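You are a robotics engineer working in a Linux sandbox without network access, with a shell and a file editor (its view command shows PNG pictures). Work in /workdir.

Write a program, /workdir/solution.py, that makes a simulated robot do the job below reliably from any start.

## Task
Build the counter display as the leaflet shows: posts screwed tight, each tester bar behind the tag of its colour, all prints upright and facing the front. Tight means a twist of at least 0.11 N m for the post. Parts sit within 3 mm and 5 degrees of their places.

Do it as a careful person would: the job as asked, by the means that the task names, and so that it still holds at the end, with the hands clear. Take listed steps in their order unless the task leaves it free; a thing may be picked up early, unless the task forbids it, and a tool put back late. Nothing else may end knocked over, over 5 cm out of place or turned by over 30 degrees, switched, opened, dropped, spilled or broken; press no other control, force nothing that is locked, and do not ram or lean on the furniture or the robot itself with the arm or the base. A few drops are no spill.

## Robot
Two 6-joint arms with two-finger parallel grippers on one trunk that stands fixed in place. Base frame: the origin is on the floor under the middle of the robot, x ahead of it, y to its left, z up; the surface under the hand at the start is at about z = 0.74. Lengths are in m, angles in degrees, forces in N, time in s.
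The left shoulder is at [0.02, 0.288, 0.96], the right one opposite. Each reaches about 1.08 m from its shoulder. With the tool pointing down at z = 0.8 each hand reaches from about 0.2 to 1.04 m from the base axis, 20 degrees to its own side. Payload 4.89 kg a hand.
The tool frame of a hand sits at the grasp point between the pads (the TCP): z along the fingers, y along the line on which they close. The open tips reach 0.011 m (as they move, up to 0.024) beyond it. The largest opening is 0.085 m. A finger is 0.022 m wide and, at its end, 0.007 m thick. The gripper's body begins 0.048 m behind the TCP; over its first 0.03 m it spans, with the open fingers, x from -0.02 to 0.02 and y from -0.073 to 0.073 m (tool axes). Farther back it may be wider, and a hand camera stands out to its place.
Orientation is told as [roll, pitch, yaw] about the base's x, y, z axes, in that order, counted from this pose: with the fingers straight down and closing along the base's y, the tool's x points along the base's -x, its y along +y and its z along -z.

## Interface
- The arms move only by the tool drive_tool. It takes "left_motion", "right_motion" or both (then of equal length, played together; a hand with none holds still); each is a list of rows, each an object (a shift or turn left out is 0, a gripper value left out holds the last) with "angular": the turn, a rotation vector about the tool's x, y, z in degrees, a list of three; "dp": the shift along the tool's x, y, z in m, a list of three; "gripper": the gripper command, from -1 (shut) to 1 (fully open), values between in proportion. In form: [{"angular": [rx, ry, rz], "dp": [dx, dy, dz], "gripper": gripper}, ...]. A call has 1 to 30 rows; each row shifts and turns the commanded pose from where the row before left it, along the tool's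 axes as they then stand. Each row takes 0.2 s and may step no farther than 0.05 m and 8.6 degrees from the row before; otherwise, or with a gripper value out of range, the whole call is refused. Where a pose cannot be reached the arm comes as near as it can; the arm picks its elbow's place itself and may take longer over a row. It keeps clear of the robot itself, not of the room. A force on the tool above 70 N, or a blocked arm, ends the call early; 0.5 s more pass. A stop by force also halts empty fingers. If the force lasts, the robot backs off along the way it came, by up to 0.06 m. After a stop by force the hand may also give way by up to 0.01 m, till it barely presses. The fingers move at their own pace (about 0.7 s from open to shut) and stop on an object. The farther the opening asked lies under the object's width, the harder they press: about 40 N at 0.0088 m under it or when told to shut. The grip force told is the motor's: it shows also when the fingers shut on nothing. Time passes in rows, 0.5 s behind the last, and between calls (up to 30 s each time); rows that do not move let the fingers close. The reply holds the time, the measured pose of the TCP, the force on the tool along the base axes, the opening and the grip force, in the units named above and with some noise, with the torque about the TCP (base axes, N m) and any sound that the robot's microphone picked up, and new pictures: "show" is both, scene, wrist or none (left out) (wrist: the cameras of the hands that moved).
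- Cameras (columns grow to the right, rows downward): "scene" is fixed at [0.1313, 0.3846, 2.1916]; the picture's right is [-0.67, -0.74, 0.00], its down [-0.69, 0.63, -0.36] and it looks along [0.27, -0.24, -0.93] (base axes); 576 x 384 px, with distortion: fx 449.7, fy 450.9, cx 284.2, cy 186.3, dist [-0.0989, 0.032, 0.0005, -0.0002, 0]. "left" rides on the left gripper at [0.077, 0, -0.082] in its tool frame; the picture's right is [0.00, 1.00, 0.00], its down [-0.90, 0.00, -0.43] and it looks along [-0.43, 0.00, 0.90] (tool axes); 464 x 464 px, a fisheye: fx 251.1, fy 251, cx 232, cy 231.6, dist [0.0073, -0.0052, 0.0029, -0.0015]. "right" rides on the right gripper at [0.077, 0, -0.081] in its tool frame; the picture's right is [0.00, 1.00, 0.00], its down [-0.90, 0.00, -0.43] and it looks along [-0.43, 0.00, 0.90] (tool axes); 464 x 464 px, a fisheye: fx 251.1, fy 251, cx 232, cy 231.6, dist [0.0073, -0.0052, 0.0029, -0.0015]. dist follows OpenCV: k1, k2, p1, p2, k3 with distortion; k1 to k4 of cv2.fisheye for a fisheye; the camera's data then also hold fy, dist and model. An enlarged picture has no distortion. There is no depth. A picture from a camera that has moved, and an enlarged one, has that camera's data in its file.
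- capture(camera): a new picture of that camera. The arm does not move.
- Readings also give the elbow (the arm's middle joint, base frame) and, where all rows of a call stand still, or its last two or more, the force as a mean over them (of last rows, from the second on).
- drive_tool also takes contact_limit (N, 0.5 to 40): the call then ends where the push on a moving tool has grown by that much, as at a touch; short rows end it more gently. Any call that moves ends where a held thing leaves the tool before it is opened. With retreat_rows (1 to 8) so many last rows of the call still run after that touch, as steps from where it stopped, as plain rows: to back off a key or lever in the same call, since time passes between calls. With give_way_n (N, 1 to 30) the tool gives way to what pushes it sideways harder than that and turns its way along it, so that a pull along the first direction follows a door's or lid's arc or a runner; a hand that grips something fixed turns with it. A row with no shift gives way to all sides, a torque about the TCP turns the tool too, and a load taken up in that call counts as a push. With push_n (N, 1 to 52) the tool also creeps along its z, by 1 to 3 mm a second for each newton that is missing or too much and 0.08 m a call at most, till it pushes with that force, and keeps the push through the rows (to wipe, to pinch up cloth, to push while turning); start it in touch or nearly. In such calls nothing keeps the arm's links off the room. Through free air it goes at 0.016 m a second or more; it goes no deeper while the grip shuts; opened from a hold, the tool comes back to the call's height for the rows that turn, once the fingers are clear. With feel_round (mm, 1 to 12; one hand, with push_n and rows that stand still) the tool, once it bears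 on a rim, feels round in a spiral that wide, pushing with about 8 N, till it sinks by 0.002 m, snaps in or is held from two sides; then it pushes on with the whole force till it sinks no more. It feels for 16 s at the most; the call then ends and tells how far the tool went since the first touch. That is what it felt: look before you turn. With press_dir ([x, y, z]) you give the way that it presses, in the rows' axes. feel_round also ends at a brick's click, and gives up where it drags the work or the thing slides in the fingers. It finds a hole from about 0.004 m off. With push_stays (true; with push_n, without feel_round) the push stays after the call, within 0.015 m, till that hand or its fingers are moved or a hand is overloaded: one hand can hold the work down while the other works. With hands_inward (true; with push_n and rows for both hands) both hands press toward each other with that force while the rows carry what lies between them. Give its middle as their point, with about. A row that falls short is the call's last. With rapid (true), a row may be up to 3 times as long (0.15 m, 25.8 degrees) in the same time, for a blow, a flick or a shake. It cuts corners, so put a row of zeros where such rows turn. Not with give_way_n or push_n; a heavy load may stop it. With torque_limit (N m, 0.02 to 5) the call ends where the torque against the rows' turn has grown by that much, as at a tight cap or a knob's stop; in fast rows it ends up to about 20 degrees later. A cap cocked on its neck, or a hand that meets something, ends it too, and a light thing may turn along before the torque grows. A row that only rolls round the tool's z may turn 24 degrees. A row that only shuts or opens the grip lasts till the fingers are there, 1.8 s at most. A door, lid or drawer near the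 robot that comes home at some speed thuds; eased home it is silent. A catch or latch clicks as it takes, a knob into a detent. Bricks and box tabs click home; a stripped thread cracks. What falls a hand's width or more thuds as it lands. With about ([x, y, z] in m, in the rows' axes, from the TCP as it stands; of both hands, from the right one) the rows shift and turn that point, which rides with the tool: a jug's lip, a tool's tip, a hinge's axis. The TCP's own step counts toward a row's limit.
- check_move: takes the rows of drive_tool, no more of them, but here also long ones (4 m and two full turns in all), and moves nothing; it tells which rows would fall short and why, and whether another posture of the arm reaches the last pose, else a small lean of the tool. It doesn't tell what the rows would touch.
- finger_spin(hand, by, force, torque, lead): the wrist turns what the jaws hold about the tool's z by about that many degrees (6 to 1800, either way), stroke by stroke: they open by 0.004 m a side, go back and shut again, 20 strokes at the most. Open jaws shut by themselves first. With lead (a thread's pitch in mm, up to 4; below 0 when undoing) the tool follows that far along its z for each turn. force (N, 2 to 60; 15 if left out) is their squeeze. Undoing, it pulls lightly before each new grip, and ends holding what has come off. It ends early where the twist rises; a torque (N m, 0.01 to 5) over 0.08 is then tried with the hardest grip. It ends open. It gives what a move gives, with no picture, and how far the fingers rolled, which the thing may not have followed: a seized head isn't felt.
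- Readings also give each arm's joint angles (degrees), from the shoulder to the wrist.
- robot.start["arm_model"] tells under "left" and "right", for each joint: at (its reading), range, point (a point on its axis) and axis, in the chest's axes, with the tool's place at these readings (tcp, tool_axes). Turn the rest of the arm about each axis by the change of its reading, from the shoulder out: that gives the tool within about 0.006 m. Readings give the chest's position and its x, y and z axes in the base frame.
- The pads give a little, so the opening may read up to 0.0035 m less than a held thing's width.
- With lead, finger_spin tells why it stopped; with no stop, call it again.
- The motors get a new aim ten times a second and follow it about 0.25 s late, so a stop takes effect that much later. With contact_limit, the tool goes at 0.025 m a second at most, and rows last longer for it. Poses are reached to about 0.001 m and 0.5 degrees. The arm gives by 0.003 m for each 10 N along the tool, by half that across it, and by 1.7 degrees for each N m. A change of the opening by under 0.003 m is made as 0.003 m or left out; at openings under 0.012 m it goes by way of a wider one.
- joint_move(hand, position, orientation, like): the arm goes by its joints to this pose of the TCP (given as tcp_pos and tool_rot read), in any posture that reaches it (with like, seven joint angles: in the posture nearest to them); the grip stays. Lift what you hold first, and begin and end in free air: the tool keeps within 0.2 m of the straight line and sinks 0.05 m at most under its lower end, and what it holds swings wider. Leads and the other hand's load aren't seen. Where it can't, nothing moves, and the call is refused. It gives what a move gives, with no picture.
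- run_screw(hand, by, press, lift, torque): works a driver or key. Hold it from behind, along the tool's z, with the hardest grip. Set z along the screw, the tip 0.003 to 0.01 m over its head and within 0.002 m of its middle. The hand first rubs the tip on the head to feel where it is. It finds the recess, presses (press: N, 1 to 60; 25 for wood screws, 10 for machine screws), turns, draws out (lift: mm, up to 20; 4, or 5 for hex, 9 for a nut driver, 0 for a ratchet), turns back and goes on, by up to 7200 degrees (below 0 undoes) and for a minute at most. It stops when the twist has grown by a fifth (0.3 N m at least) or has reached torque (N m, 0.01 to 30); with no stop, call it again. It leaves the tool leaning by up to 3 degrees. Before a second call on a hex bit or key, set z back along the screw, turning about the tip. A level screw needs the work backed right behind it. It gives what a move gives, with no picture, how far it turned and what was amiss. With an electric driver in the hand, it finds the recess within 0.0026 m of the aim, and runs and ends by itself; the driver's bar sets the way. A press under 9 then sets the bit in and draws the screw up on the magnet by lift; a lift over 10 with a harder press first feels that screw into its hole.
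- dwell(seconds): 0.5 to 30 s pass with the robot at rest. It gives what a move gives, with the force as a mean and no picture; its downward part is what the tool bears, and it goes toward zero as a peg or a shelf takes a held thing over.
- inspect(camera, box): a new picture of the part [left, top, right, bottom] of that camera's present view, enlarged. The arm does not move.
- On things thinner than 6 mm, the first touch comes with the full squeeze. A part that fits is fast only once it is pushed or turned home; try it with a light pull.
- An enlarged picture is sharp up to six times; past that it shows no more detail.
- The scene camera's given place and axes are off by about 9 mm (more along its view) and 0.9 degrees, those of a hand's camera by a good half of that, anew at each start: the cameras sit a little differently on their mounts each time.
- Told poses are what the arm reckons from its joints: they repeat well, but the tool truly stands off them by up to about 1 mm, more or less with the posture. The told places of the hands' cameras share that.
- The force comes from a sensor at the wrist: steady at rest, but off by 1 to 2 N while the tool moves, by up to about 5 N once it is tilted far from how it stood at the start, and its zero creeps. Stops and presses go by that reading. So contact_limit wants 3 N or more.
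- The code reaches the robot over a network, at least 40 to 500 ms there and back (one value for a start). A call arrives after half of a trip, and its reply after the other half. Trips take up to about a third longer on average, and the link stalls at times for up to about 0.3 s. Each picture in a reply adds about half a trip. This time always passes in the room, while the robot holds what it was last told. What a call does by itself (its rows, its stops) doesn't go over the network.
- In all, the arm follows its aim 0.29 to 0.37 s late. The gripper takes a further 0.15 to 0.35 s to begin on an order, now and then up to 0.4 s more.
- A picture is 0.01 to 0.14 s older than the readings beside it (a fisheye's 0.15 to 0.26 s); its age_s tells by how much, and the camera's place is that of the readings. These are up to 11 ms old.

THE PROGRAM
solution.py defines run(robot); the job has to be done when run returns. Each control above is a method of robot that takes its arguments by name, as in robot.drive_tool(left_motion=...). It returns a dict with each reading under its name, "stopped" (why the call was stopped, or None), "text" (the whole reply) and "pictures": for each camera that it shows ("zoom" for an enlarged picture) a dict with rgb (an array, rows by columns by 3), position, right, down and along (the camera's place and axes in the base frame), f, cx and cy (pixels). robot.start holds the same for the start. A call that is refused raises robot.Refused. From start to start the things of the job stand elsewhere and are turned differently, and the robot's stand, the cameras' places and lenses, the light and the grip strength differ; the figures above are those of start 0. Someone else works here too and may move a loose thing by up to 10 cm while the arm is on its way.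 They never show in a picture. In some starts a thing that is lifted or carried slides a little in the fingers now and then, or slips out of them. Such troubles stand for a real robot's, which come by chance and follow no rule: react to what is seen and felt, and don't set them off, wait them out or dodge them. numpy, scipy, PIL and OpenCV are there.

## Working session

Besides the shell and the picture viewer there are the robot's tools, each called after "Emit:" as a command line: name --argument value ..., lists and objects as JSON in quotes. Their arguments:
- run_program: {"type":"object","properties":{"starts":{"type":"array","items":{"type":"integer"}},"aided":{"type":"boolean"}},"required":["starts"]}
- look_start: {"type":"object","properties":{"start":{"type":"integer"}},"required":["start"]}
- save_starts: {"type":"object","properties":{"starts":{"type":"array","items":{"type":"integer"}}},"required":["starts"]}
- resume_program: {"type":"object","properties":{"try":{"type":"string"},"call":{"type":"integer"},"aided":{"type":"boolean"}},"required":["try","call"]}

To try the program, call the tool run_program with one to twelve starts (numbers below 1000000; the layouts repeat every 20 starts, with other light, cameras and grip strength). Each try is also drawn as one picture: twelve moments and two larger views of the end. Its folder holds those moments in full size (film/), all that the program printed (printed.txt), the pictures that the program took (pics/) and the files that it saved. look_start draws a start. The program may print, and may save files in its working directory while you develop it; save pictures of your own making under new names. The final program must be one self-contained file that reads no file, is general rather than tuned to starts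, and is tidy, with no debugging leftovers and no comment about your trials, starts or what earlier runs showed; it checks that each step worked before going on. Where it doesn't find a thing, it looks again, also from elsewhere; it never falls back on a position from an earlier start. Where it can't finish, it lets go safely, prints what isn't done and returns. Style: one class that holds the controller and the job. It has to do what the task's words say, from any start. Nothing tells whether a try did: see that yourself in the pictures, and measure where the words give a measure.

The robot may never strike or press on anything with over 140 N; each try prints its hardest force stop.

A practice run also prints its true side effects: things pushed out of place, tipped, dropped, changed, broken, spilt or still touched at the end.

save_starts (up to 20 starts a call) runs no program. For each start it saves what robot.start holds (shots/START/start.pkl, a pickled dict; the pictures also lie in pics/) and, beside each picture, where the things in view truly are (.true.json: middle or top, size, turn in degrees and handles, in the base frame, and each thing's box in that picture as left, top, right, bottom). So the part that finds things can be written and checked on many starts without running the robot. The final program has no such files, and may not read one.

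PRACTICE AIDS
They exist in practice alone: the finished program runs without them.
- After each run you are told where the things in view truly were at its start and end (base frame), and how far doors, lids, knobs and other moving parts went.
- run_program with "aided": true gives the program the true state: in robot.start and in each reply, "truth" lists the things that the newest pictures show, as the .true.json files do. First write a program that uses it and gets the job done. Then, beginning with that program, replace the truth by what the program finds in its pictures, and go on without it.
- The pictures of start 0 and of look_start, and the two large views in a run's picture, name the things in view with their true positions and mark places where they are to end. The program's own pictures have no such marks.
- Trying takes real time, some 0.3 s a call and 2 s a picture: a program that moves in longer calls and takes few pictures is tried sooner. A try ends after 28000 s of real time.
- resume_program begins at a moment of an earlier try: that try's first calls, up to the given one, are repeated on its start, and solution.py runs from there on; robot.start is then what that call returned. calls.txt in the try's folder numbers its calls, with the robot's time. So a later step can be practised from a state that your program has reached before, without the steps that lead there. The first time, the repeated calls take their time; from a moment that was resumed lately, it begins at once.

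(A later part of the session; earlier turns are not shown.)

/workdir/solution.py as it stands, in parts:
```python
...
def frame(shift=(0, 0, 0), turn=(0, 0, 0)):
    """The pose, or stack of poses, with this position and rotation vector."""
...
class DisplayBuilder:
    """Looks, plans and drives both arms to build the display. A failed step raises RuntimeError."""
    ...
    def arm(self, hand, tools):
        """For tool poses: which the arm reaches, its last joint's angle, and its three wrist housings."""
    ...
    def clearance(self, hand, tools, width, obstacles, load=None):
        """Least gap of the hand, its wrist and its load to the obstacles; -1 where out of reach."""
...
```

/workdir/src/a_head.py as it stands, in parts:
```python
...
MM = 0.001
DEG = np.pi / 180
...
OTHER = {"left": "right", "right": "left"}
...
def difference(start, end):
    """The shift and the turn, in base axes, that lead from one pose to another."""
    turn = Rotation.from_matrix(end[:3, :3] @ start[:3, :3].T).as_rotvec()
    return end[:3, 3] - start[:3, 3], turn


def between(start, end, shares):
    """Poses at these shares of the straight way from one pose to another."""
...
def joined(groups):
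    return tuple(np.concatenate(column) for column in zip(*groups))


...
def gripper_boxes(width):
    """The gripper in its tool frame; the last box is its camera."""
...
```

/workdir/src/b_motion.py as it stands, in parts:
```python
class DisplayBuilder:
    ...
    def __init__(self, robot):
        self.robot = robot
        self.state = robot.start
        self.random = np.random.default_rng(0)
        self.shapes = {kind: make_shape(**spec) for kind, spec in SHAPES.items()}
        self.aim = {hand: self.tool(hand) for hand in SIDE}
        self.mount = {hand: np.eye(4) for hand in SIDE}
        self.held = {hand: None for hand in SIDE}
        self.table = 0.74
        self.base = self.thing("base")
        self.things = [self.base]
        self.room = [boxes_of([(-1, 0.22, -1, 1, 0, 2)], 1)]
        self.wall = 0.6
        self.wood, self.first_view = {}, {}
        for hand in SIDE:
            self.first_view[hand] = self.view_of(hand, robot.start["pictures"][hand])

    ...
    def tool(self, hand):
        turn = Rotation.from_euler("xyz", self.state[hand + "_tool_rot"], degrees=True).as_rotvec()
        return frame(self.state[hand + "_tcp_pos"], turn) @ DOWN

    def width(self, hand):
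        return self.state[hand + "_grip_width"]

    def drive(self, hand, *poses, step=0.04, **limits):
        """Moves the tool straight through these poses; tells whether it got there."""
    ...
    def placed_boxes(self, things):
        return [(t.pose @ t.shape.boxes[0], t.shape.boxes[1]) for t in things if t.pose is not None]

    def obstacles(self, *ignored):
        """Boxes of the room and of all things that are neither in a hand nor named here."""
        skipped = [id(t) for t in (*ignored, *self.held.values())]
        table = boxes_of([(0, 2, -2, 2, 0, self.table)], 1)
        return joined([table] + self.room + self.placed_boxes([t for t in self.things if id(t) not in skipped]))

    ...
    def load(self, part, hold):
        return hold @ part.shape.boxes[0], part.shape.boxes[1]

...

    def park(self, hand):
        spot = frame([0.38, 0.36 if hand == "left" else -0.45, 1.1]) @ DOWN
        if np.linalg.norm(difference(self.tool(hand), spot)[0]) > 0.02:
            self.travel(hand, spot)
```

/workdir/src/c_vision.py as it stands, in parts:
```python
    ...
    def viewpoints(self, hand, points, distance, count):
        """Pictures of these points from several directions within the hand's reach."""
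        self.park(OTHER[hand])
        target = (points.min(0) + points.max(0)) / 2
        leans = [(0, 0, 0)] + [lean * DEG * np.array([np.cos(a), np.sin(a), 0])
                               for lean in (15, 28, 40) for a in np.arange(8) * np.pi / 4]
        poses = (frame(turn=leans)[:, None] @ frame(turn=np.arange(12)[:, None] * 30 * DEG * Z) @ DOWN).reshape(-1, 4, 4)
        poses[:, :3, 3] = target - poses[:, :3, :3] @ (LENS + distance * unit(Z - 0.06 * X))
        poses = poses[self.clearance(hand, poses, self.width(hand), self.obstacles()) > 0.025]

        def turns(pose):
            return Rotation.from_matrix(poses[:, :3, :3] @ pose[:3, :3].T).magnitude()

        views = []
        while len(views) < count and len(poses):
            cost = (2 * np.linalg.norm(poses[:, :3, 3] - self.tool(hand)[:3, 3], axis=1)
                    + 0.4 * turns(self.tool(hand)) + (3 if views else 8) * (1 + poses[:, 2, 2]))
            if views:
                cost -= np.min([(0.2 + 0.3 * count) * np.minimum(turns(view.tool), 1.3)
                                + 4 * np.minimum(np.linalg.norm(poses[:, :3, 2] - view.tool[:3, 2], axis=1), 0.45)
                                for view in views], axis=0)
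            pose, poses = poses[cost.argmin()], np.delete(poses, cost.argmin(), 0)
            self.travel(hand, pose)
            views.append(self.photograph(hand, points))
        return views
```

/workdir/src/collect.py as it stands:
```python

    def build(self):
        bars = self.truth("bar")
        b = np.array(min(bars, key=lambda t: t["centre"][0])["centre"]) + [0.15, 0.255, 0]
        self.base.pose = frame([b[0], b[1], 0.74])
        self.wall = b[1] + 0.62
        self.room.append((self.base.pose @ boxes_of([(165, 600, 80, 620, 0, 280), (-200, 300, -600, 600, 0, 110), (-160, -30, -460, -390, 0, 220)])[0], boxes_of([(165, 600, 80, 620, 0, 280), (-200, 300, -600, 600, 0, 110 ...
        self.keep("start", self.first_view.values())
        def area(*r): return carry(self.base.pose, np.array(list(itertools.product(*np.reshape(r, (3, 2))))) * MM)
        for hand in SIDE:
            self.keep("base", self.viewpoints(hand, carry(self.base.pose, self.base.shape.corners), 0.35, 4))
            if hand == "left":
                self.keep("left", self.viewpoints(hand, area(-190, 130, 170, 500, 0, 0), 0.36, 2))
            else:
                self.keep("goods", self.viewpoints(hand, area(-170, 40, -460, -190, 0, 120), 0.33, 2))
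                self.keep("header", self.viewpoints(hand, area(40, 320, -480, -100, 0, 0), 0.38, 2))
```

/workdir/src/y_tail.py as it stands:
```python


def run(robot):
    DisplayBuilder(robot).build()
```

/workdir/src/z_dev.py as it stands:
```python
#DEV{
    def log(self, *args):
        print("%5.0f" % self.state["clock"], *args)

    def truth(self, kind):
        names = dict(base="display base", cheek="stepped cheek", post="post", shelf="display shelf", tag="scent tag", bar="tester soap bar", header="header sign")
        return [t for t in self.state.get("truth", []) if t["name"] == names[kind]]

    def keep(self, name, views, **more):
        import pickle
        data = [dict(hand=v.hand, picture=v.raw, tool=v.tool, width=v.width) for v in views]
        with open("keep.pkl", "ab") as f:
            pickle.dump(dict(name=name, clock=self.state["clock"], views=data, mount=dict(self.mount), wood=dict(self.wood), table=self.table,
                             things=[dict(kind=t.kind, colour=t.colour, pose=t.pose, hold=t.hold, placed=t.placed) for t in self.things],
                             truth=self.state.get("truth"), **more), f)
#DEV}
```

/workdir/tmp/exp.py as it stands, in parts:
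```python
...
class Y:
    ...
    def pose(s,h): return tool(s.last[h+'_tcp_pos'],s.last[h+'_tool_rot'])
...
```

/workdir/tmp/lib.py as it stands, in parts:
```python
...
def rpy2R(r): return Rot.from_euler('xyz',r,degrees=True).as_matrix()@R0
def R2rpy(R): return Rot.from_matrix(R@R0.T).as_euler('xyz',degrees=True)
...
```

Emit:
run_program --starts '[21,24,28,32,33,36,37,35]' --aided true

```text
start 21: the program crashed; ended at 0 s after 0 calls; force stops 0; side effects: none; picture: runs/016_start21/film.png
truly, at the start (base frame, m): stepped cheek middle [0.507, 0.425, 0.801], turned -84.0 degrees; stepped cheek middle [0.512, 0.378, 0.801], turned -84.0 degrees; display shelf middle [0.488, 0.586, 0.757], turned 6.0 degrees; tester soap bar middle [0.449, -0.125, 0.78], turned -90.0 degrees; scent tag middle [0.561, -0.226, 0.763], turned -90.0 degrees; tester soap bar middle [0.561, -0.125, 0.78], turned -90.0 degrees; scent tag middle [0.449, -0.226, 0.763], turned -90.0 degrees; display shelf middle [0.498, 0.499, 0.757], turned 6.0 degrees; tester soap bar middle [0.505, -0.125, 0.78], turned -90.0 degrees; scent tag middle [0.393, -0.226, 0.763], turned -90.0 degrees; tester soap bar middle [0.393, -0.125, 0.78], turned -90.0 degrees; scent tag middle [0.505, -0.226, 0.763], turned -90.0 degrees; header sign middle [0.71, -0.148, 0.791], turned -134.0 degrees; post middle [0.408, -0.293, 0.851], turned 90.0 degrees; post middle [0.488, -0.293, 0.851], turned 90.0 degrees; goods board middle [0.508, -0.185, 0.751], turned -90.0 degrees
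truly, at the end (base frame, m): stepped cheek middle [0.507, 0.425, 0.801], turned -84.0 degrees; stepped cheek middle [0.512, 0.378, 0.801], turned -84.0 degrees; display shelf middle [0.488, 0.586, 0.757], turned 6.0 degrees; tester soap bar middle [0.449, -0.125, 0.78], turned -90.0 degrees; scent tag middle [0.561, -0.226, 0.763], turned -90.0 degrees; tester soap bar middle [0.561, -0.125, 0.78], turned -90.0 degrees; scent tag middle [0.449, -0.226, 0.763], turned -90.0 degrees; display shelf middle [0.498, 0.499, 0.757], turned 6.0 degrees; tester soap bar middle [0.505, -0.125, 0.78], turned -90.0 degrees; scent tag middle [0.393, -0.226, 0.763], turned -90.0 degrees; tester soap bar middle [0.393, -0.125, 0.78], turned -90.0 degrees; scent tag middle [0.505, -0.226, 0.763], turned -90.0 degrees; header sign middle [0.71, -0.148, 0.791], turned -134.0 degrees; post middle [0.408, -0.293, 0.851], turned 90.0 degrees; post middle [0.488, -0.293, 0.851], turned 90.0 degrees; goods board middle [0.508, -0.185, 0.751], turned -90.0 degrees
Traceback (most recent call last):
  File "solution.py", line 516, in run
    DisplayBuilder(robot).build()
    ~~~~~~~~~~~~~~~~~~~~~~~~~~~^^
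  File "solution.py", line 491, in build
    self.keep("base", self.viewpoints(hand, carry(self.base.pose, self.base.shape.corners), 0.35, 4))
                      ~~~~~~~~~~~~~~~^^^^^^^^^^^^^^^^^^^^^^^^^^^^^^^^^^^^^^^^^^^^^^^^^^^^^^^^^^^^^^^
  File "solution.py", line 458, in viewpoints
    self.park(OTHER[hand])
    ~~~~~~~~~^^^^^^^^^^^^^
  File "solution.py", line 400, in park
    self.travel(hand, spot)
    ~~~~~~~~~~~^^^^^^^^^^^^
  File "solution.py", line 393, in travel
    raise RuntimeError(f"no free way for the {hand} hand")
RuntimeError: no free way for the right hand

start 24: the program crashed; ended at 0 s after 0 calls; force stops 0; side effects: none; picture: runs/016_start24/film.png
truly, at the start (base frame, m): stepped cheek middle [0.565, 0.234, 0.801], turned -93.0 degrees; stepped cheek middle [0.562, 0.187, 0.801], turned -93.0 degrees; display shelf middle [0.59, 0.387, 0.757], turned -1.0 degrees; tester soap bar middle [0.499, -0.275, 0.78], turned -90.0 degrees; scent tag middle [0.611, -0.376, 0.763], turned -90.0 degrees; tester soap bar middle [0.611, -0.275, 0.78], turned -90.0 degrees; scent tag middle [0.499, -0.376, 0.763], turned -90.0 degrees; display shelf middle [0.426, 0.198, 0.757], turned -93.0 degrees; tester soap bar middle [0.555, -0.275, 0.78], turned -90.0 degrees; scent tag middle [0.443, -0.376, 0.763], turned -90.0 degrees; tester soap bar middle [0.443, -0.275, 0.78], turned -90.0 degrees; scent tag middle [0.555, -0.376, 0.763], turned -90.0 degrees; header sign middle [0.768, -0.362, 0.791], turned -168.0 degrees; post middle [0.458, -0.443, 0.851], turned 90.0 degrees; post middle [0.538, -0.443, 0.851], turned 90.0 degrees; display base middle [0.593, -0.02, 0.756], turned -90.0 degrees
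truly, at the end (base frame, m): stepped cheek middle [0.565, 0.234, 0.801], turned -93.0 degrees; stepped cheek middle [0.562, 0.187, 0.801], turned -93.0 degrees; display shelf middle [0.59, 0.387, 0.757], turned -1.0 degrees; tester soap bar middle [0.499, -0.275, 0.78], turned -90.0 degrees; scent tag middle [0.611, -0.376, 0.763], turned -90.0 degrees; tester soap bar middle [0.611, -0.275, 0.78], turned -90.0 degrees; scent tag middle [0.499, -0.376, 0.763], turned -90.0 degrees; display shelf middle [0.426, 0.198, 0.757], turned -93.0 degrees; tester soap bar middle [0.555, -0.275, 0.78], turned -90.0 degrees; scent tag middle [0.443, -0.376, 0.763], turned -90.0 degrees; tester soap bar middle [0.443, -0.275, 0.78], turned -90.0 degrees; scent tag middle [0.555, -0.376, 0.763], turned -90.0 degrees; header sign middle [0.768, -0.362, 0.791], turned -168.0 degrees; post middle [0.458, -0.443, 0.851], turned 90.0 degrees; post middle [0.538, -0.443, 0.851], turned 90.0 degrees; display base middle [0.593, -0.02, 0.756], turned -90.0 degrees
Traceback (most recent call last):
  File "solution.py", line 516, in run
    DisplayBuilder(robot).build()
    ~~~~~~~~~~~~~~~~~~~~~~~~~~~^^
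  File "solution.py", line 491, in build
    self.keep("base", self.viewpoints(hand, carry(self.base.pose, self.base.shape.corners), 0.35, 4))
                      ~~~~~~~~~~~~~~~^^^^^^^^^^^^^^^^^^^^^^^^^^^^^^^^^^^^^^^^^^^^^^^^^^^^^^^^^^^^^^^
  File "solution.py", line 458, in viewpoints
    self.park(OTHER[hand])
    ~~~~~~~~~^^^^^^^^^^^^^
  File "solution.py", line 400, in park
    self.travel(hand, spot)
    ~~~~~~~~~~~^^^^^^^^^^^^
  File "solution.py", line 393, in travel
    raise RuntimeError(f"no free way for the {hand} hand")
RuntimeError: no free way for the right hand

start 28: the program crashed; ended at 0 s after 0 calls; force stops 0; side effects: none; picture: runs/016_start28/film.png
truly, at the start (base frame, m): stepped cheek middle [0.653, 0.318, 0.801], turned -92.0 degrees; stepped cheek middle [0.652, 0.271, 0.801], turned -92.0 degrees; display shelf middle [0.658, 0.48, 0.757], turned -2.0 degrees; tester soap bar middle [0.599, -0.175, 0.78], turned -90.0 degrees; scent tag middle [0.711, -0.276, 0.763], turned -90.0 degrees; tester soap bar middle [0.711, -0.175, 0.78], turned -90.0 degrees; scent tag middle [0.599, -0.276, 0.763], turned -90.0 degrees; display shelf middle [0.655, 0.392, 0.757], turned -2.0 degrees; tester soap bar middle [0.655, -0.175, 0.78], turned -90.0 degrees; scent tag middle [0.543, -0.276, 0.763], turned -90.0 degrees; tester soap bar middle [0.543, -0.175, 0.78], turned -90.0 degrees; scent tag middle [0.655, -0.276, 0.763], turned -90.0 degrees; header sign middle [0.896, -0.258, 0.749], turned 95.0 degrees; post middle [0.558, -0.343, 0.851], turned 90.0 degrees; post middle [0.638, -0.343, 0.851], turned 90.0 degrees; display base middle [0.693, 0.08, 0.756], turned -90.0 degrees
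truly, at the end (base frame, m): stepped cheek middle [0.653, 0.318, 0.801], turned -92.0 degrees; stepped cheek middle [0.652, 0.271, 0.801], turned -92.0 degrees; display shelf middle [0.658, 0.48, 0.757], turned -2.0 degrees; tester soap bar middle [0.599, -0.175, 0.78], turned -90.0 degrees; scent tag middle [0.711, -0.276, 0.763], turned -90.0 degrees; tester soap bar middle [0.711, -0.175, 0.78], turned -90.0 degrees; scent tag middle [0.599, -0.276, 0.763], turned -90.0 degrees; display shelf middle [0.655, 0.392, 0.757], turned -2.0 degrees; tester soap bar middle [0.655, -0.175, 0.78], turned -90.0 degrees; scent tag middle [0.543, -0.276, 0.763], turned -90.0 degrees; tester soap bar middle [0.543, -0.175, 0.78], turned -90.0 degrees; scent tag middle [0.655, -0.276, 0.763], turned -90.0 degrees; header sign middle [0.896, -0.258, 0.749], turned 95.0 degrees; post middle [0.558, -0.343, 0.851], turned 90.0 degrees; post middle [0.638, -0.343, 0.851], turned 90.0 degrees; display base middle [0.693, 0.08, 0.756], turned -90.0 degrees
Traceback (most recent call last):
  File "solution.py", line 516, in run
    DisplayBuilder(robot).build()
    ~~~~~~~~~~~~~~~~~~~~~~~~~~~^^
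  File "solution.py", line 491, in build
    self.keep("base", self.viewpoints(hand, carry(self.base.pose, self.base.shape.corners), 0.35, 4))
                      ~~~~~~~~~~~~~~~^^^^^^^^^^^^^^^^^^^^^^^^^^^^^^^^^^^^^^^^^^^^^^^^^^^^^^^^^^^^^^^
  File "solution.py", line 458, in viewpoints
    self.park(OTHER[hand])
    ~~~~~~~~~^^^^^^^^^^^^^
  File "solution.py", line 400, in park
    self.travel(hand, spot)
    ~~~~~~~~~~~^^^^^^^^^^^^
  File "solution.py", line 393, in travel
    raise RuntimeError(f"no free way for the {hand} hand")
RuntimeError: no free way for the right hand

start 32: the program crashed; ended at 0 s after 0 calls; force stops 0; side effects: none; picture: runs/016_start32/film.png
truly, at the start (base frame, m): stepped cheek middle [0.72, 0.234, 0.801], turned -89.0 degrees; stepped cheek middle [0.721, 0.187, 0.801], turned -89.0 degrees; display shelf middle [0.71, 0.429, 0.757], turned -3.0 degrees; tester soap bar middle [0.649, -0.275, 0.78], turned -90.0 degrees; scent tag middle [0.761, -0.376, 0.763], turned -90.0 degrees; tester soap bar middle [0.761, -0.275, 0.78], turned -90.0 degrees; scent tag middle [0.649, -0.376, 0.763], turned -90.0 degrees; display shelf middle [0.719, 0.308, 0.757], turned 1.0 degrees; tester soap bar middle [0.705, -0.275, 0.78], turned -90.0 degrees; scent tag middle [0.593, -0.376, 0.763], turned -90.0 degrees; tester soap bar middle [0.593, -0.275, 0.78], turned -90.0 degrees; scent tag middle [0.705, -0.376, 0.763], turned -90.0 degrees; header sign middle [0.909, -0.241, 0.785], turned -77.0 degrees; post middle [0.608, -0.443, 0.851], turned 90.0 degrees; post middle [0.688, -0.443, 0.851], turned 90.0 degrees; goods board middle [0.708, -0.335, 0.751], turned -90.0 degrees
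truly, at the end (base frame, m): stepped cheek middle [0.72, 0.234, 0.801], turned -89.0 degrees; stepped cheek middle [0.721, 0.187, 0.801], turned -89.0 degrees; display shelf middle [0.71, 0.429, 0.757], turned -3.0 degrees; tester soap bar middle [0.649, -0.275, 0.78], turned -90.0 degrees; scent tag middle [0.761, -0.376, 0.763], turned -90.0 degrees; tester soap bar middle [0.761, -0.275, 0.78], turned -90.0 degrees; scent tag middle [0.649, -0.376, 0.763], turned -90.0 degrees; display shelf middle [0.719, 0.308, 0.757], turned 1.0 degrees; tester soap bar middle [0.705, -0.275, 0.78], turned -90.0 degrees; scent tag middle [0.593, -0.376, 0.763], turned -90.0 degrees; tester soap bar middle [0.593, -0.275, 0.78], turned -90.0 degrees; scent tag middle [0.705, -0.376, 0.763], turned -90.0 degrees; header sign middle [0.909, -0.241, 0.785], turned -77.0 degrees; post middle [0.608, -0.443, 0.851], turned 90.0 degrees; post middle [0.688, -0.443, 0.851], turned 90.0 degrees; goods board middle [0.708, -0.335, 0.751], turned -90.0 degrees
Traceback (most recent call last):
  File "solution.py", line 516, in run
    DisplayBuilder(robot).build()
    ~~~~~~~~~~~~~~~~~~~~~~~~~~~^^
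  File "solution.py", line 491, in build
    self.keep("base", self.viewpoints(hand, carry(self.base.pose, self.base.shape.corners), 0.35, 4))
                      ~~~~~~~~~~~~~~~^^^^^^^^^^^^^^^^^^^^^^^^^^^^^^^^^^^^^^^^^^^^^^^^^^^^^^^^^^^^^^^
  File "solution.py", line 458, in viewpoints
    self.park(OTHER[hand])
    ~~~~~~~~~^^^^^^^^^^^^^
  File "solution.py", line 400, in park
    self.travel(hand, spot)
    ~~~~~~~~~~~^^^^^^^^^^^^
  File "solution.py", line 393, in travel
    raise RuntimeError(f"no free way for the {hand} hand")
RuntimeError: no free way for the right hand

start 33: the program crashed; ended at 0 s after 0 calls; force stops 0; side effects: none; picture: runs/016_start33/film.png
truly, at the start (base frame, m): stepped cheek middle [0.639, 0.267, 0.801], turned -97.0 degrees; stepped cheek middle [0.634, 0.221, 0.801], turned -97.0 degrees; display shelf middle [0.603, 0.43, 0.757], turned -176.0 degrees; tester soap bar middle [0.599, -0.275, 0.78], turned -90.0 degrees; scent tag middle [0.711, -0.376, 0.763], turned -90.0 degrees; tester soap bar middle [0.711, -0.275, 0.78], turned -90.0 degrees; scent tag middle [0.599, -0.376, 0.763], turned -90.0 degrees; display shelf middle [0.648, 0.341, 0.757], turned -7.0 degrees; tester soap bar middle [0.655, -0.275, 0.78], turned -90.0 degrees; scent tag middle [0.543, -0.376, 0.763], turned -90.0 degrees; tester soap bar middle [0.543, -0.275, 0.78], turned -90.0 degrees; scent tag middle [0.655, -0.376, 0.763], turned -90.0 degrees; header sign middle [0.867, -0.369, 0.791], turned 18.0 degrees; post middle [0.558, -0.443, 0.851], turned 90.0 degrees; post middle [0.638, -0.443, 0.851], turned 90.0 degrees; display base middle [0.693, -0.02, 0.756], turned -90.0 degrees
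truly, at the end (base frame, m): stepped cheek middle [0.639, 0.267, 0.801], turned -97.0 degrees; stepped cheek middle [0.634, 0.221, 0.801], turned -97.0 degrees; display shelf middle [0.603, 0.43, 0.757], turned -176.0 degrees; tester soap bar middle [0.599, -0.275, 0.78], turned -90.0 degrees; scent tag middle [0.711, -0.376, 0.763], turned -90.0 degrees; tester soap bar middle [0.711, -0.275, 0.78], turned -90.0 degrees; scent tag middle [0.599, -0.376, 0.763], turned -90.0 degrees; display shelf middle [0.648, 0.341, 0.757], turned -7.0 degrees; tester soap bar middle [0.655, -0.275, 0.78], turned -90.0 degrees; scent tag middle [0.543, -0.376, 0.763], turned -90.0 degrees; tester soap bar middle [0.543, -0.275, 0.78], turned -90.0 degrees; scent tag middle [0.655, -0.376, 0.763], turned -90.0 degrees; header sign middle [0.867, -0.369, 0.791], turned 18.0 degrees; post middle [0.558, -0.443, 0.851], turned 90.0 degrees; post middle [0.638, -0.443, 0.851], turned 90.0 degrees; display base middle [0.693, -0.02, 0.756], turned -90.0 degrees
Traceback (most recent call last):
  File "solution.py", line 516, in run
    DisplayBuilder(robot).build()
    ~~~~~~~~~~~~~~~~~~~~~~~~~~~^^
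  File "solution.py", line 491, in build
    self.keep("base", self.viewpoints(hand, carry(self.base.pose, self.base.shape.corners), 0.35, 4))
                      ~~~~~~~~~~~~~~~^^^^^^^^^^^^^^^^^^^^^^^^^^^^^^^^^^^^^^^^^^^^^^^^^^^^^^^^^^^^^^^
  File "solution.py", line 458, in viewpoints
    self.park(OTHER[hand])
    ~~~~~~~~~^^^^^^^^^^^^^
  File "solution.py", line 400, in park
    self.travel(hand, spot)
    ~~~~~~~~~~~^^^^^^^^^^^^
  File "solution.py", line 393, in travel
    raise RuntimeError(f"no free way for the {hand} hand")
RuntimeError: no free way for the right hand

start 36: the program crashed; ended at 0 s after 0 calls; force stops 0; side effects: none; picture: runs/016_start36/film.png
truly, at the start (base frame, m): stepped cheek middle [0.608, 0.327, 0.801], turned -90.0 degrees; stepped cheek middle [0.608, 0.28, 0.801], turned -90.0 degrees; display shelf middle [0.591, 0.56, 0.754], turned 8.0 degrees; tester soap bar middle [0.549, -0.175, 0.78], turned -90.0 degrees; scent tag middle [0.661, -0.276, 0.763], turned -90.0 degrees; tester soap bar middle [0.661, -0.175, 0.78], turned -90.0 degrees; scent tag middle [0.549, -0.276, 0.763], turned -90.0 degrees; display shelf middle [0.6, 0.408, 0.757], turned 179.0 degrees; tester soap bar middle [0.605, -0.175, 0.78], turned -90.0 degrees; scent tag middle [0.493, -0.276, 0.763], turned -90.0 degrees; tester soap bar middle [0.493, -0.175, 0.78], turned -90.0 degrees; scent tag middle [0.605, -0.276, 0.763], turned -90.0 degrees; header sign middle [0.738, -0.235, 0.793], turned -90.0 degrees; post middle [0.508, -0.343, 0.851], turned 90.0 degrees; post middle [0.588, -0.343, 0.851], turned 90.0 degrees; goods board middle [0.608, -0.235, 0.751], turned -90.0 degrees
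truly, at the end (base frame, m): stepped cheek middle [0.608, 0.327, 0.801], turned -90.0 degrees; stepped cheek middle [0.608, 0.28, 0.801], turned -90.0 degrees; display shelf middle [0.591, 0.56, 0.754], turned 8.0 degrees; tester soap bar middle [0.549, -0.175, 0.78], turned -90.0 degrees; scent tag middle [0.661, -0.276, 0.763], turned -90.0 degrees; tester soap bar middle [0.661, -0.175, 0.78], turned -90.0 degrees; scent tag middle [0.549, -0.276, 0.763], turned -90.0 degrees; display shelf middle [0.6, 0.408, 0.757], turned 179.0 degrees; tester soap bar middle [0.605, -0.175, 0.78], turned -90.0 degrees; scent tag middle [0.493, -0.276, 0.763], turned -90.0 degrees; tester soap bar middle [0.493, -0.175, 0.78], turned -90.0 degrees; scent tag middle [0.605, -0.276, 0.763], turned -90.0 degrees; header sign middle [0.738, -0.235, 0.793], turned -90.0 degrees; post middle [0.508, -0.343, 0.851], turned 90.0 degrees; post middle [0.588, -0.343, 0.851], turned 90.0 degrees; goods board middle [0.608, -0.235, 0.751], turned -90.0 degrees
Traceback (most recent call last):
  File "solution.py", line 516, in run
    DisplayBuilder(robot).build()
    ~~~~~~~~~~~~~~~~~~~~~~~~~~~^^
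  File "solution.py", line 491, in build
    self.keep("base", self.viewpoints(hand, carry(self.base.pose, self.base.shape.corners), 0.35, 4))
                      ~~~~~~~~~~~~~~~^^^^^^^^^^^^^^^^^^^^^^^^^^^^^^^^^^^^^^^^^^^^^^^^^^^^^^^^^^^^^^^
  File "solution.py", line 458, in viewpoints
    self.park(OTHER[hand])
    ~~~~~~~~~^^^^^^^^^^^^^
  File "solution.py", line 400, in park
    self.travel(hand, spot)
    ~~~~~~~~~~~^^^^^^^^^^^^
  File "solution.py", line 393, in travel
    raise RuntimeError(f"no free way for the {hand} hand")
RuntimeError: no free way for the right hand

start 37: the program crashed; ended at 0 s after 0 calls; force stops 0; side effects: none; picture: runs/016_start37/film.png
truly, at the start (base frame, m): stepped cheek middle [0.633, 0.387, 0.801], turned -95.0 degrees; stepped cheek middle [0.629, 0.34, 0.801], turned -95.0 degrees; display shelf middle [0.647, 0.549, 0.757], turned -5.0 degrees; tester soap bar middle [0.599, -0.125, 0.78], turned -90.0 degrees; scent tag middle [0.711, -0.226, 0.763], turned -90.0 degrees; tester soap bar middle [0.711, -0.125, 0.78], turned -90.0 degrees; scent tag middle [0.599, -0.226, 0.763], turned -90.0 degrees; display shelf middle [0.639, 0.461, 0.757], turned -5.0 degrees; tester soap bar middle [0.655, -0.125, 0.78], turned -90.0 degrees; scent tag middle [0.543, -0.226, 0.763], turned -90.0 degrees; tester soap bar middle [0.543, -0.125, 0.78], turned -90.0 degrees; scent tag middle [0.655, -0.226, 0.763], turned -90.0 degrees; header sign middle [0.885, -0.168, 0.791], turned -155.0 degrees; post middle [0.558, -0.293, 0.851], turned 90.0 degrees; post middle [0.638, -0.293, 0.851], turned 90.0 degrees; display base middle [0.693, 0.13, 0.756], turned -90.0 degrees
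truly, at the end (base frame, m): stepped cheek middle [0.633, 0.387, 0.801], turned -95.0 degrees; stepped cheek middle [0.629, 0.34, 0.801], turned -95.0 degrees; display shelf middle [0.647, 0.549, 0.757], turned -5.0 degrees; tester soap bar middle [0.599, -0.125, 0.78], turned -90.0 degrees; scent tag middle [0.711, -0.226, 0.763], turned -90.0 degrees; tester soap bar middle [0.711, -0.125, 0.78], turned -90.0 degrees; scent tag middle [0.599, -0.226, 0.763], turned -90.0 degrees; display shelf middle [0.639, 0.461, 0.757], turned -5.0 degrees; tester soap bar middle [0.655, -0.125, 0.78], turned -90.0 degrees; scent tag middle [0.543, -0.226, 0.763], turned -90.0 degrees; tester soap bar middle [0.543, -0.125, 0.78], turned -90.0 degrees; scent tag middle [0.655, -0.226, 0.763], turned -90.0 degrees; header sign middle [0.885, -0.168, 0.791], turned -155.0 degrees; post middle [0.558, -0.293, 0.851], turned 90.0 degrees; post middle [0.638, -0.293, 0.851], turned 90.0 degrees; display base middle [0.693, 0.13, 0.756], turned -90.0 degrees
Traceback (most recent call last):
  File "solution.py", line 516, in run
    DisplayBuilder(robot).build()
    ~~~~~~~~~~~~~~~~~~~~~~~~~~~^^
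  File "solution.py", line 491, in build
    self.keep("base", self.viewpoints(hand, carry(self.base.pose, self.base.shape.corners), 0.35, 4))
                      ~~~~~~~~~~~~~~~^^^^^^^^^^^^^^^^^^^^^^^^^^^^^^^^^^^^^^^^^^^^^^^^^^^^^^^^^^^^^^^
  File "solution.py", line 458, in viewpoints
    self.park(OTHER[hand])
    ~~~~~~~~~^^^^^^^^^^^^^
  File "solution.py", line 400, in park
    self.travel(hand, spot)
    ~~~~~~~~~~~^^^^^^^^^^^^
  File "solution.py", line 393, in travel
    raise RuntimeError(f"no free way for the {hand} hand")
RuntimeError: no free way for the right hand

start 35: the program crashed; ended at 0 s after 0 calls; force stops 0; side effects: none; picture: runs/016_start35/film.png
truly, at the start (base frame, m): stepped cheek middle [0.538, 0.231, 0.801], turned -96.0 degrees; stepped cheek middle [0.533, 0.184, 0.801], turned -96.0 degrees; display shelf middle [0.572, 0.424, 0.757], turned 0.0 degrees; tester soap bar middle [0.499, -0.275, 0.78], turned -90.0 degrees; scent tag middle [0.611, -0.376, 0.763], turned -90.0 degrees; tester soap bar middle [0.611, -0.275, 0.78], turned -90.0 degrees; scent tag middle [0.499, -0.376, 0.763], turned -90.0 degrees; display shelf middle [0.559, 0.29, 0.757], turned -11.0 degrees; tester soap bar middle [0.555, -0.275, 0.78], turned -90.0 degrees; scent tag middle [0.443, -0.376, 0.763], turned -90.0 degrees; tester soap bar middle [0.443, -0.275, 0.78], turned -90.0 degrees; scent tag middle [0.555, -0.376, 0.763], turned -90.0 degrees; header sign middle [0.734, -0.372, 0.792], turned 117.0 degrees; post middle [0.458, -0.443, 0.851], turned 90.0 degrees; post middle [0.538, -0.443, 0.851], turned 90.0 degrees; display base middle [0.593, -0.02, 0.756], turned -90.0 degrees
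truly, at the end (base frame, m): stepped cheek middle [0.538, 0.231, 0.801], turned -96.0 degrees; stepped cheek middle [0.533, 0.184, 0.801], turned -96.0 degrees; display shelf middle [0.572, 0.424, 0.757], turned 0.0 degrees; tester soap bar middle [0.499, -0.275, 0.78], turned -90.0 degrees; scent tag middle [0.611, -0.376, 0.763], turned -90.0 degrees; tester soap bar middle [0.611, -0.275, 0.78], turned -90.0 degrees; scent tag middle [0.499, -0.376, 0.763], turned -90.0 degrees; display shelf middle [0.559, 0.29, 0.757], turned -11.0 degrees; tester soap bar middle [0.555, -0.275, 0.78], turned -90.0 degrees; scent tag middle [0.443, -0.376, 0.763], turned -90.0 degrees; tester soap bar middle [0.443, -0.275, 0.78], turned -90.0 degrees; scent tag middle [0.555, -0.376, 0.763], turned -90.0 degrees; header sign middle [0.734, -0.372, 0.792], turned 117.0 degrees; post middle [0.458, -0.443, 0.851], turned 90.0 degrees; post middle [0.538, -0.443, 0.851], turned 90.0 degrees; display base middle [0.593, -0.02, 0.756], turned -90.0 degrees
Traceback (most recent call last):
  File "solution.py", line 516, in run
    DisplayBuilder(robot).build()
    ~~~~~~~~~~~~~~~~~~~~~~~~~~~^^
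  File "solution.py", line 491, in build
    self.keep("base", self.viewpoints(hand, carry(self.base.pose, self.base.shape.corners), 0.35, 4))
                      ~~~~~~~~~~~~~~~^^^^^^^^^^^^^^^^^^^^^^^^^^^^^^^^^^^^^^^^^^^^^^^^^^^^^^^^^^^^^^^
  File "solution.py", line 458, in viewpoints
    self.park(OTHER[hand])
    ~~~~~~~~~^^^^^^^^^^^^^
  File "solution.py", line 400, in park
    self.travel(hand, spot)
    ~~~~~~~~~~~^^^^^^^^^^^^
  File "solution.py", line 393, in travel
    raise RuntimeError(f"no free way for the {hand} hand")
RuntimeError: no free way for the right hand
```

```bash
cd /workdir && cat > tmp/mock.py <<'E'
import pickle,numpy as np,time,copy,importlib,sys,os
from m7 import truth
from lib import rpy2R,R2rpy,Rot
class Mock:
    def __init__(s,i):
        s.start=pickle.load(open(f'/workdir/shots/{i}/start.pkl','rb')); s.start['truth']=truth(i); s.st=dict(s.start); s.st['stopped']=None; s.calls=0; s.rows=0
    def drive_tool(s,**k):
        s.st=dict(s.st); s.calls+=1
        for h in('left','right'):
            rows=k.get(h+'_motion')
            if not rows: continue
            assert len(rows)<=30; s.rows+=len(rows)
            p=np.array(s.st[h+'_tcp_pos']);R=rpy2R(s.st[h+'_tool_rot'])
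            for r in rows:
                assert np.linalg.norm(r.get('dp',0))<=.05 and np.linalg.norm(r.get('angular',0))<=8.6
                p=p+R@r.get('dp',[0,0,0]); R=R@Rot.from_rotvec(r.get('angular',[0,0,0]),degrees=True).as_matrix()
                if 'gripper' in r: s.st[h+'_grip_width']=.0425*(r['gripper']+1)
            s.st[h+'_tcp_pos']=p.tolist(); s.st[h+'_tool_rot']=R2rpy(R).tolist()
        return s.st
    def capture(s,camera): return s.st
    def inspect(s,camera,box):
        assert min(box)>=0 and max(box)<=464; s.box=box
        if getattr(s,'verbose',0): print(' zoom',camera,box,np.round(s.st[camera+'_tcp_pos'],2),np.round(s.st[camera+'_tool_rot']))
        return {'pictures':{'zoom':s.start['pictures'][camera]}}
E
cat > tmp/t2.py <<'E'
from mock import *
import solution as S
os.chdir('/tmp')
for i in map(int,sys.argv[1:]):
    m=Mock(i); m.verbose=len(sys.argv)<3; t=time.time()
    try: S.run(m); print(i,'ok',m.calls,m.rows,round(time.time()-t,1))
    except RuntimeError as e: print(i,e)
os.remove('keep.pkl')
E
sed -i 's/boxes_of(\[(-1, 0.22, -1, 1, 0, 2)\], 1)/boxes_of([(-1, 0.15, -1, 1, 0, 2)], 1)/' src/b_motion.py
cat src/a_head.py src/b_motion.py src/c_vision.py src/collect.py src/z_dev.py src/y_tail.py > solution.py; python3 tmp/t2.py 17; python3 tmp/t2.py 1 4 8 12 13 16 15
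```

```text
 zoom left [109, 16, 355, 263] [0.75 0.13 1.02] [0. 0. 0.]
 zoom left [125, 11, 339, 226] [0.69 0.05 1.02] [  0. -28.  90.]
 zoom left [75, 7, 338, 270] [0.73 0.25 1.  ] [ 27.  -7. 148.]
 zoom left [74, 0, 336, 262] [0.58 0.17 1.  ] [  27.   -7. -122.]
 zoom left [75, 0, 380, 305] [0.64 0.42 1.02] [   0.    0. -120.]
 zoom left [68, 0, 360, 291] [0.56 0.42 1.  ] [ 25. -14. -63.]
 zoom right [98, 12, 353, 266] [0.7  0.08 1.02] [ 11. -11.  -1.]
 zoom right [113, 12, 348, 246] [0.64 0.12 1.02] [ 11. -11. -91.]
 zoom right [126, 7, 388, 269] [0.73 0.01 1.  ] [ -27.   -7. -148.]
 zoom right [109, 16, 355, 262] [0.64 0.13 1.02] [  0.   0. 180.]
 zoom right [75, 0, 385, 310] [ 0.58 -0.17  1.05] [  0.   0. 150.]
 zoom right [95, 18, 345, 268] [ 0.54 -0.22  1.04] [-21. -19.  94.]
 zoom right [109, 1, 365, 257] [ 0.82 -0.16  1.04] [-11. -11.  91.]
 zoom right [104, 0, 393, 289] [ 0.83 -0.06  1.02] [-21. -19.   4.]
17 ok 18 267 1.4
1 no free way for the right hand
4 no free way for the right hand
8 no free way for the right hand
12 no free way for the right hand
13 no free way for the left hand
16 no free way for the right hand
15 no free way for the right hand
```

```bash
cd /workdir && cat > tmp/t3.py <<'E'
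from mock import *
import solution as S
os.chdir('/tmp')
old=S.DisplayBuilder.route
def route(s,hand,a,b,w,obs,load=None):
    r=old(s,hand,a,b,w,obs,load)
    if r is None:
        for p in(a,b): print(hand,p[:3,3].round(2),R2rpy(p[:3,:3]).round(),np.degrees(s.arm(hand,p[None])[1]).round(),s.clearance(hand,S.frame(np.arange(0,.2,.03)[:,None]*S.Z)@p,w,obs,load).round(3))
    return r
S.DisplayBuilder.route=route
for i in map(int,sys.argv[1:]):
    try: S.run(Mock(i))
    except RuntimeError as e: print(i,e)
E
python3 tmp/t3.py 1 4 8 12 13 16
```

```text
right [0.41 0.07 0.98] [-27.   7. 148.] [-108.] [0.03 0.03 0.03 0.03 0.03 0.03 0.03]
right [0.41 0.19 0.98] [  27.    7. -148.] [-150.] [-0.01 -0.01 -0.03 -0.05 -0.05 -0.05 -0.05]
1 no free way for the right hand
right [0.46 0.04 0.98] [  27.    7. -148.] [-162.] [0.03 0.03 0.03 0.03 0.03 0.03 0.03]
right [ 0.48 -0.37  1.05] [   0.    0. -150.] [138.] [0.03 0.03 0.03 0.03 0.03 0.03 0.03]
4 no free way for the right hand
right [0.52 0.11 0.97] [-15.  24. 147.] [-109.] [0.03 0.03 0.03 0.03 0.03 0.03 0.03]
right [0.53 0.17 0.95] [  39.   10. -147.] [-154.] [-0.03 -0.03 -0.03 -0.01 -0.03 -0.04 -0.04]
8 no free way for the right hand
right [0.58 0.07 0.95] [  39.   10. -147.] [-164.] [0.03 0.03 0.03 0.03 0.03 0.03 0.03]
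right [ 0.63 -0.37  1.05] [   0.    0. -150.] [141.] [0.03 0.03 0.03 0.03 0.03 0.03 0.03]
12 no free way for the right hand
left [ 0.53 -0.11  0.95] [-39.  10. 147.] [158.] [0.03 0.03 0.03 0.03 0.03 0.03 0.03]
left [0.61 0.34 1.02] [  0.   0. 150.] [-144.] [0.03 0.03 0.03 0.03 0.03 0.03 0.03]
13 no free way for the left hand
right [0.51 0.14 0.98] [  27.    7. -148.] [-160.] [0.02 0.02 0.02 0.03 0.03 0.03 0.03]
right [ 0.53 -0.27  1.05] [   0.    0. -150.] [152.] [0.03 0.03 0.03 0.03 0.03 0.03 0.03]
16 no free way for the right hand
```

```bash
cd /workdir && python3 - <<'E'
s=open('src/b_motion.py').read()
a=s.index('    def route('); b=s.index('    def park(')
s=s[:a]+'''    def surroundings(self, hand):
        """All obstacles to this hand, the other arm and what that holds included."""
        other = self.tool(OTHER[hand])
        poses, half = gripper_boxes(self.width(OTHER[hand]))
        housings = frame(self.arm(OTHER[hand], other[None])[2][0]), np.full((3, 3), 0.06)
        part = None if self.held[hand] else self.held[OTHER[hand]]
        return joined([self.obstacles(), (other @ poses, half), housings] + self.placed_boxes([part] if part else []))

    def route(self, hand, start, goal, width, obstacles, load=None):
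        """Waypoints that rise, cross well clear of the obstacles and come down on the goal, or None."""
        def raised(pose):
            poses = frame(np.arange(0, max(0.01, 1.2 - pose[2, 3]), 0.03)[:, None] * Z) @ pose
            gaps = self.clearance(hand, poses, width, obstacles, load)
            free = np.logical_and.accumulate(gaps[1:] > min(gaps[0], 0) - MM)
            return poses[np.append(True, free) & (gaps > 0.008)]

        def crossing(a, b, bulge):
            rolls = self.arm(hand, np.array([a, b]))[1]
            a, b = np.array([a, b]) @ frame(turn=-rolls[:, None] * Z)
            shift, turn = map(np.linalg.norm, difference(a, b))
            count = (shift + np.linalg.norm(bulge)) / 0.02 + (turn + np.ptp(rolls)) / (5 * DEG)
            shares = np.linspace(0, 1, int(count) + 2)[:, None]
            poses = between(a, b, shares[:, 0]) @ frame(turn=(rolls[0] + shares * (rolls[1] - rolls[0])) * Z)
            return frame(np.sin(np.pi * shares) * bulge) @ poses

        def length(way):
            a, b, bulge = way
            return (a[2, 3] + b[2, 3] + np.linalg.norm(a[:3, 3] - b[:3, 3]) + 1.5 * np.linalg.norm(bulge))

        bulges = [up * Z - near * X for up in (0, 0.06, 0.12) for near in (0, 0.1, 0.2)]
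        for way in sorted(itertools.product(raised(start), raised(goal), bulges), key=length)[:300]:
            poses = crossing(*way)
            if all(self.clearance(hand, some, width, obstacles, load).min() > 0.008 for some in (poses[::5], poses)):
                return [*poses[:-1:5], poses[-1], goal]
        return None

    def load(self, part, hold):
        return hold @ part.shape.boxes[0], part.shape.boxes[1]

    def travel(self, hand, goal):
        """Takes the hand, with what it holds, to this pose round all known obstacles."""
        part = self.held[hand]
        way = self.route(hand, self.tool(hand), goal, self.width(hand), self.surroundings(hand),
                         part and self.load(part, part.hold))
        if way is None:
            raise RuntimeError(f"no free way for the {hand} hand")
        if not self.drive(hand, *way):
            raise RuntimeError(f"the {hand} hand was stopped on its way")

'''+s[b:]
open('src/b_motion.py','w').write(s)
s=open('src/c_vision.py').read()
s=s.replace("poses = poses[self.clearance(hand, poses, self.width(hand), self.obstacles()) > 0.025]",
"poses = poses[(self.clearance(hand, poses, self.width(hand), self.surroundings(hand)) > 0.025)\n                      & (np.abs(self.arm(hand, poses)[1]) < 115 * DEG)]")
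open('src/c_vision.py','w').write(s)
E
cat src/a_head.py src/b_motion.py src/c_vision.py src/collect.py src/z_dev.py src/y_tail.py > solution.py; python3 tmp/t2.py 17; python3 tmp/t2.py 1 4 8 12 13 16 15
```

```text
 zoom left [109, 16, 355, 263] [0.75 0.13 1.02] [0. 0. 0.]
 zoom left [125, 11, 339, 226] [0.69 0.21 1.02] [  0. -28. -90.]
 zoom left [121, 20, 388, 286] [ 0.64 -0.02  0.98] [ -25.   14. -153.]
 zoom left [84, 4, 356, 275] [0.6  0.08 1.01] [  13.    7. -119.]
 zoom left [110, 15, 355, 260] [0.66 0.41 1.02] [  0.   0. -90.]
 zoom left [45, 0, 344, 299] [0.62 0.34 0.99] [ 27.  -7. -32.]
 zoom right [98, 12, 353, 266] [0.7  0.08 1.02] [ 11. -11.  -1.]
 zoom right [116, 23, 355, 262] [0.74 0.03 1.  ] [-11.  11. -91.]
 zoom right [113, 0, 366, 253] [0.67 0.13 1.03] [  4. -14. -61.]
 zoom right [93, 0, 370, 276] [0.64 0.16 1.02] [  0.   0. 150.]
 zoom right [91, 0, 384, 293] [ 0.6  -0.15  1.05] [  0.   0. 120.]
 zoom right [93, 0, 362, 269] [ 0.54 -0.15  1.03] [-25. -14.  63.]
 zoom right [96, 0, 377, 281] [ 0.82 -0.11  1.03] [-13.  -7.  61.]
 zoom right [83, 17, 335, 270] [ 0.93 -0.3   1.  ] [28.  0. -0.]
17 ok 17 241 0.8
1 ok 16 229 0.8
4 ok 16 217 0.8
8 ok 16 221 0.8
12 ok 16 218 0.8
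13 ok 16 212 0.8
16 ok 16 221 0.8
15 ok 16 219 0.8
```

Emit:
run_program --starts '[28,32,36]' --aided true

```text
start 28: the program ran to its end; ended at 59 s after 30 calls; force stops 0; side effects: none; picture: runs/017_start28/film.png
truly, at the start (base frame, m): stepped cheek middle [0.653, 0.318, 0.801], turned -92.0 degrees; stepped cheek middle [0.652, 0.271, 0.801], turned -92.0 degrees; display shelf middle [0.658, 0.48, 0.757], turned -2.0 degrees; tester soap bar middle [0.599, -0.175, 0.78], turned -90.0 degrees; scent tag middle [0.711, -0.276, 0.763], turned -90.0 degrees; tester soap bar middle [0.711, -0.175, 0.78], turned -90.0 degrees; scent tag middle [0.599, -0.276, 0.763], turned -90.0 degrees; display shelf middle [0.655, 0.392, 0.757], turned -2.0 degrees; tester soap bar middle [0.655, -0.175, 0.78], turned -90.0 degrees; scent tag middle [0.543, -0.276, 0.763], turned -90.0 degrees; tester soap bar middle [0.543, -0.175, 0.78], turned -90.0 degrees; scent tag middle [0.655, -0.276, 0.763], turned -90.0 degrees; header sign middle [0.896, -0.258, 0.749], turned 95.0 degrees; post middle [0.558, -0.343, 0.851], turned 90.0 degrees; post middle [0.638, -0.343, 0.851], turned 90.0 degrees; display base middle [0.693, 0.08, 0.756], turned -90.0 degrees
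truly, at the end (base frame, m): stepped cheek middle [0.653, 0.318, 0.801], turned -92.0 degrees; stepped cheek middle [0.652, 0.271, 0.801], turned -92.0 degrees; display shelf middle [0.658, 0.48, 0.757], turned -2.0 degrees; tester soap bar middle [0.599, -0.175, 0.78], turned -90.0 degrees; scent tag middle [0.711, -0.276, 0.763], turned -90.0 degrees; tester soap bar middle [0.711, -0.175, 0.78], turned -90.0 degrees; scent tag middle [0.599, -0.276, 0.763], turned -90.0 degrees; display shelf middle [0.655, 0.392, 0.757], turned -2.0 degrees; tester soap bar middle [0.655, -0.175, 0.78], turned -90.0 degrees; scent tag middle [0.543, -0.276, 0.763], turned -90.0 degrees; tester soap bar middle [0.543, -0.175, 0.78], turned -90.0 degrees; scent tag middle [0.655, -0.276, 0.763], turned -90.0 degrees; header sign middle [0.896, -0.258, 0.749], turned 95.0 degrees; post middle [0.558, -0.343, 0.851], turned 90.0 degrees; post middle [0.638, -0.343, 0.851], turned 90.0 degrees; goods board middle [0.658, -0.235, 0.751], turned -90.0 degrees

start 32: the program ran to its end; ended at 61 s after 30 calls; force stops 0; side effects: none; picture: runs/017_start32/film.png
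truly, at the start (base frame, m): stepped cheek middle [0.72, 0.234, 0.801], turned -89.0 degrees; stepped cheek middle [0.721, 0.187, 0.801], turned -89.0 degrees; display shelf middle [0.71, 0.429, 0.757], turned -3.0 degrees; tester soap bar middle [0.649, -0.275, 0.78], turned -90.0 degrees; scent tag middle [0.761, -0.376, 0.763], turned -90.0 degrees; tester soap bar middle [0.761, -0.275, 0.78], turned -90.0 degrees; scent tag middle [0.649, -0.376, 0.763], turned -90.0 degrees; display shelf middle [0.719, 0.308, 0.757], turned 1.0 degrees; tester soap bar middle [0.705, -0.275, 0.78], turned -90.0 degrees; scent tag middle [0.593, -0.376, 0.763], turned -90.0 degrees; tester soap bar middle [0.593, -0.275, 0.78], turned -90.0 degrees; scent tag middle [0.705, -0.376, 0.763], turned -90.0 degrees; header sign middle [0.909, -0.241, 0.785], turned -77.0 degrees; post middle [0.608, -0.443, 0.851], turned 90.0 degrees; post middle [0.688, -0.443, 0.851], turned 90.0 degrees; goods board middle [0.708, -0.335, 0.751], turned -90.0 degrees
truly, at the end (base frame, m): stepped cheek middle [0.72, 0.234, 0.801], turned -89.0 degrees; stepped cheek middle [0.721, 0.187, 0.801], turned -89.0 degrees; display shelf middle [0.71, 0.429, 0.757], turned -3.0 degrees; tester soap bar middle [0.649, -0.275, 0.78], turned -90.0 degrees; scent tag middle [0.761, -0.376, 0.763], turned -90.0 degrees; tester soap bar middle [0.761, -0.275, 0.78], turned -90.0 degrees; scent tag middle [0.649, -0.376, 0.763], turned -90.0 degrees; display shelf middle [0.719, 0.308, 0.757], turned 1.0 degrees; tester soap bar middle [0.705, -0.275, 0.78], turned -90.0 degrees; scent tag middle [0.593, -0.376, 0.763], turned -90.0 degrees; tester soap bar middle [0.593, -0.275, 0.78], turned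 -90.0 degrees; scent tag middle [0.705, -0.376, 0.763], turned -90.0 degrees; header sign middle [0.909, -0.241, 0.785], turned -77.0 degrees; post middle [0.608, -0.443, 0.851], turned 90.0 degrees; post middle [0.688, -0.443, 0.851], turned 90.0 degrees; goods board middle [0.708, -0.335, 0.751], turned -90.0 degrees

start 36: the program ran to its end; ended at 59 s after 30 calls; force stops 0; side effects: none; picture: runs/017_start36/film.png
truly, at the start (base frame, m): stepped cheek middle [0.608, 0.327, 0.801], turned -90.0 degrees; stepped cheek middle [0.608, 0.28, 0.801], turned -90.0 degrees; display shelf middle [0.591, 0.56, 0.754], turned 8.0 degrees; tester soap bar middle [0.549, -0.175, 0.78], turned -90.0 degrees; scent tag middle [0.661, -0.276, 0.763], turned -90.0 degrees; tester soap bar middle [0.661, -0.175, 0.78], turned -90.0 degrees; scent tag middle [0.549, -0.276, 0.763], turned -90.0 degrees; display shelf middle [0.6, 0.408, 0.757], turned 179.0 degrees; tester soap bar middle [0.605, -0.175, 0.78], turned -90.0 degrees; scent tag middle [0.493, -0.276, 0.763], turned -90.0 degrees; tester soap bar middle [0.493, -0.175, 0.78], turned -90.0 degrees; scent tag middle [0.605, -0.276, 0.763], turned -90.0 degrees; header sign middle [0.738, -0.235, 0.793], turned -90.0 degrees; post middle [0.508, -0.343, 0.851], turned 90.0 degrees; post middle [0.588, -0.343, 0.851], turned 90.0 degrees; goods board middle [0.608, -0.235, 0.751], turned -90.0 degrees
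truly, at the end (base frame, m): stepped cheek middle [0.608, 0.327, 0.801], turned -90.0 degrees; stepped cheek middle [0.608, 0.28, 0.801], turned -90.0 degrees; display shelf middle [0.591, 0.56, 0.754], turned 8.0 degrees; tester soap bar middle [0.549, -0.175, 0.78], turned -90.0 degrees; scent tag middle [0.661, -0.276, 0.763], turned -90.0 degrees; tester soap bar middle [0.661, -0.175, 0.78], turned -90.0 degrees; scent tag middle [0.549, -0.276, 0.763], turned -90.0 degrees; display shelf middle [0.6, 0.408, 0.757], turned 179.0 degrees; tester soap bar middle [0.605, -0.175, 0.78], turned -90.0 degrees; scent tag middle [0.493, -0.276, 0.763], turned -90.0 degrees; tester soap bar middle [0.493, -0.175, 0.78], turned -90.0 degrees; scent tag middle [0.605, -0.276, 0.763], turned -90.0 degrees; header sign middle [0.738, -0.235, 0.793], turned -90.0 degrees; post middle [0.508, -0.343, 0.851], turned 90.0 degrees; post middle [0.588, -0.343, 0.851], turned 90.0 degrees; goods board middle [0.608, -0.235, 0.751], turned -90.0 degrees
```

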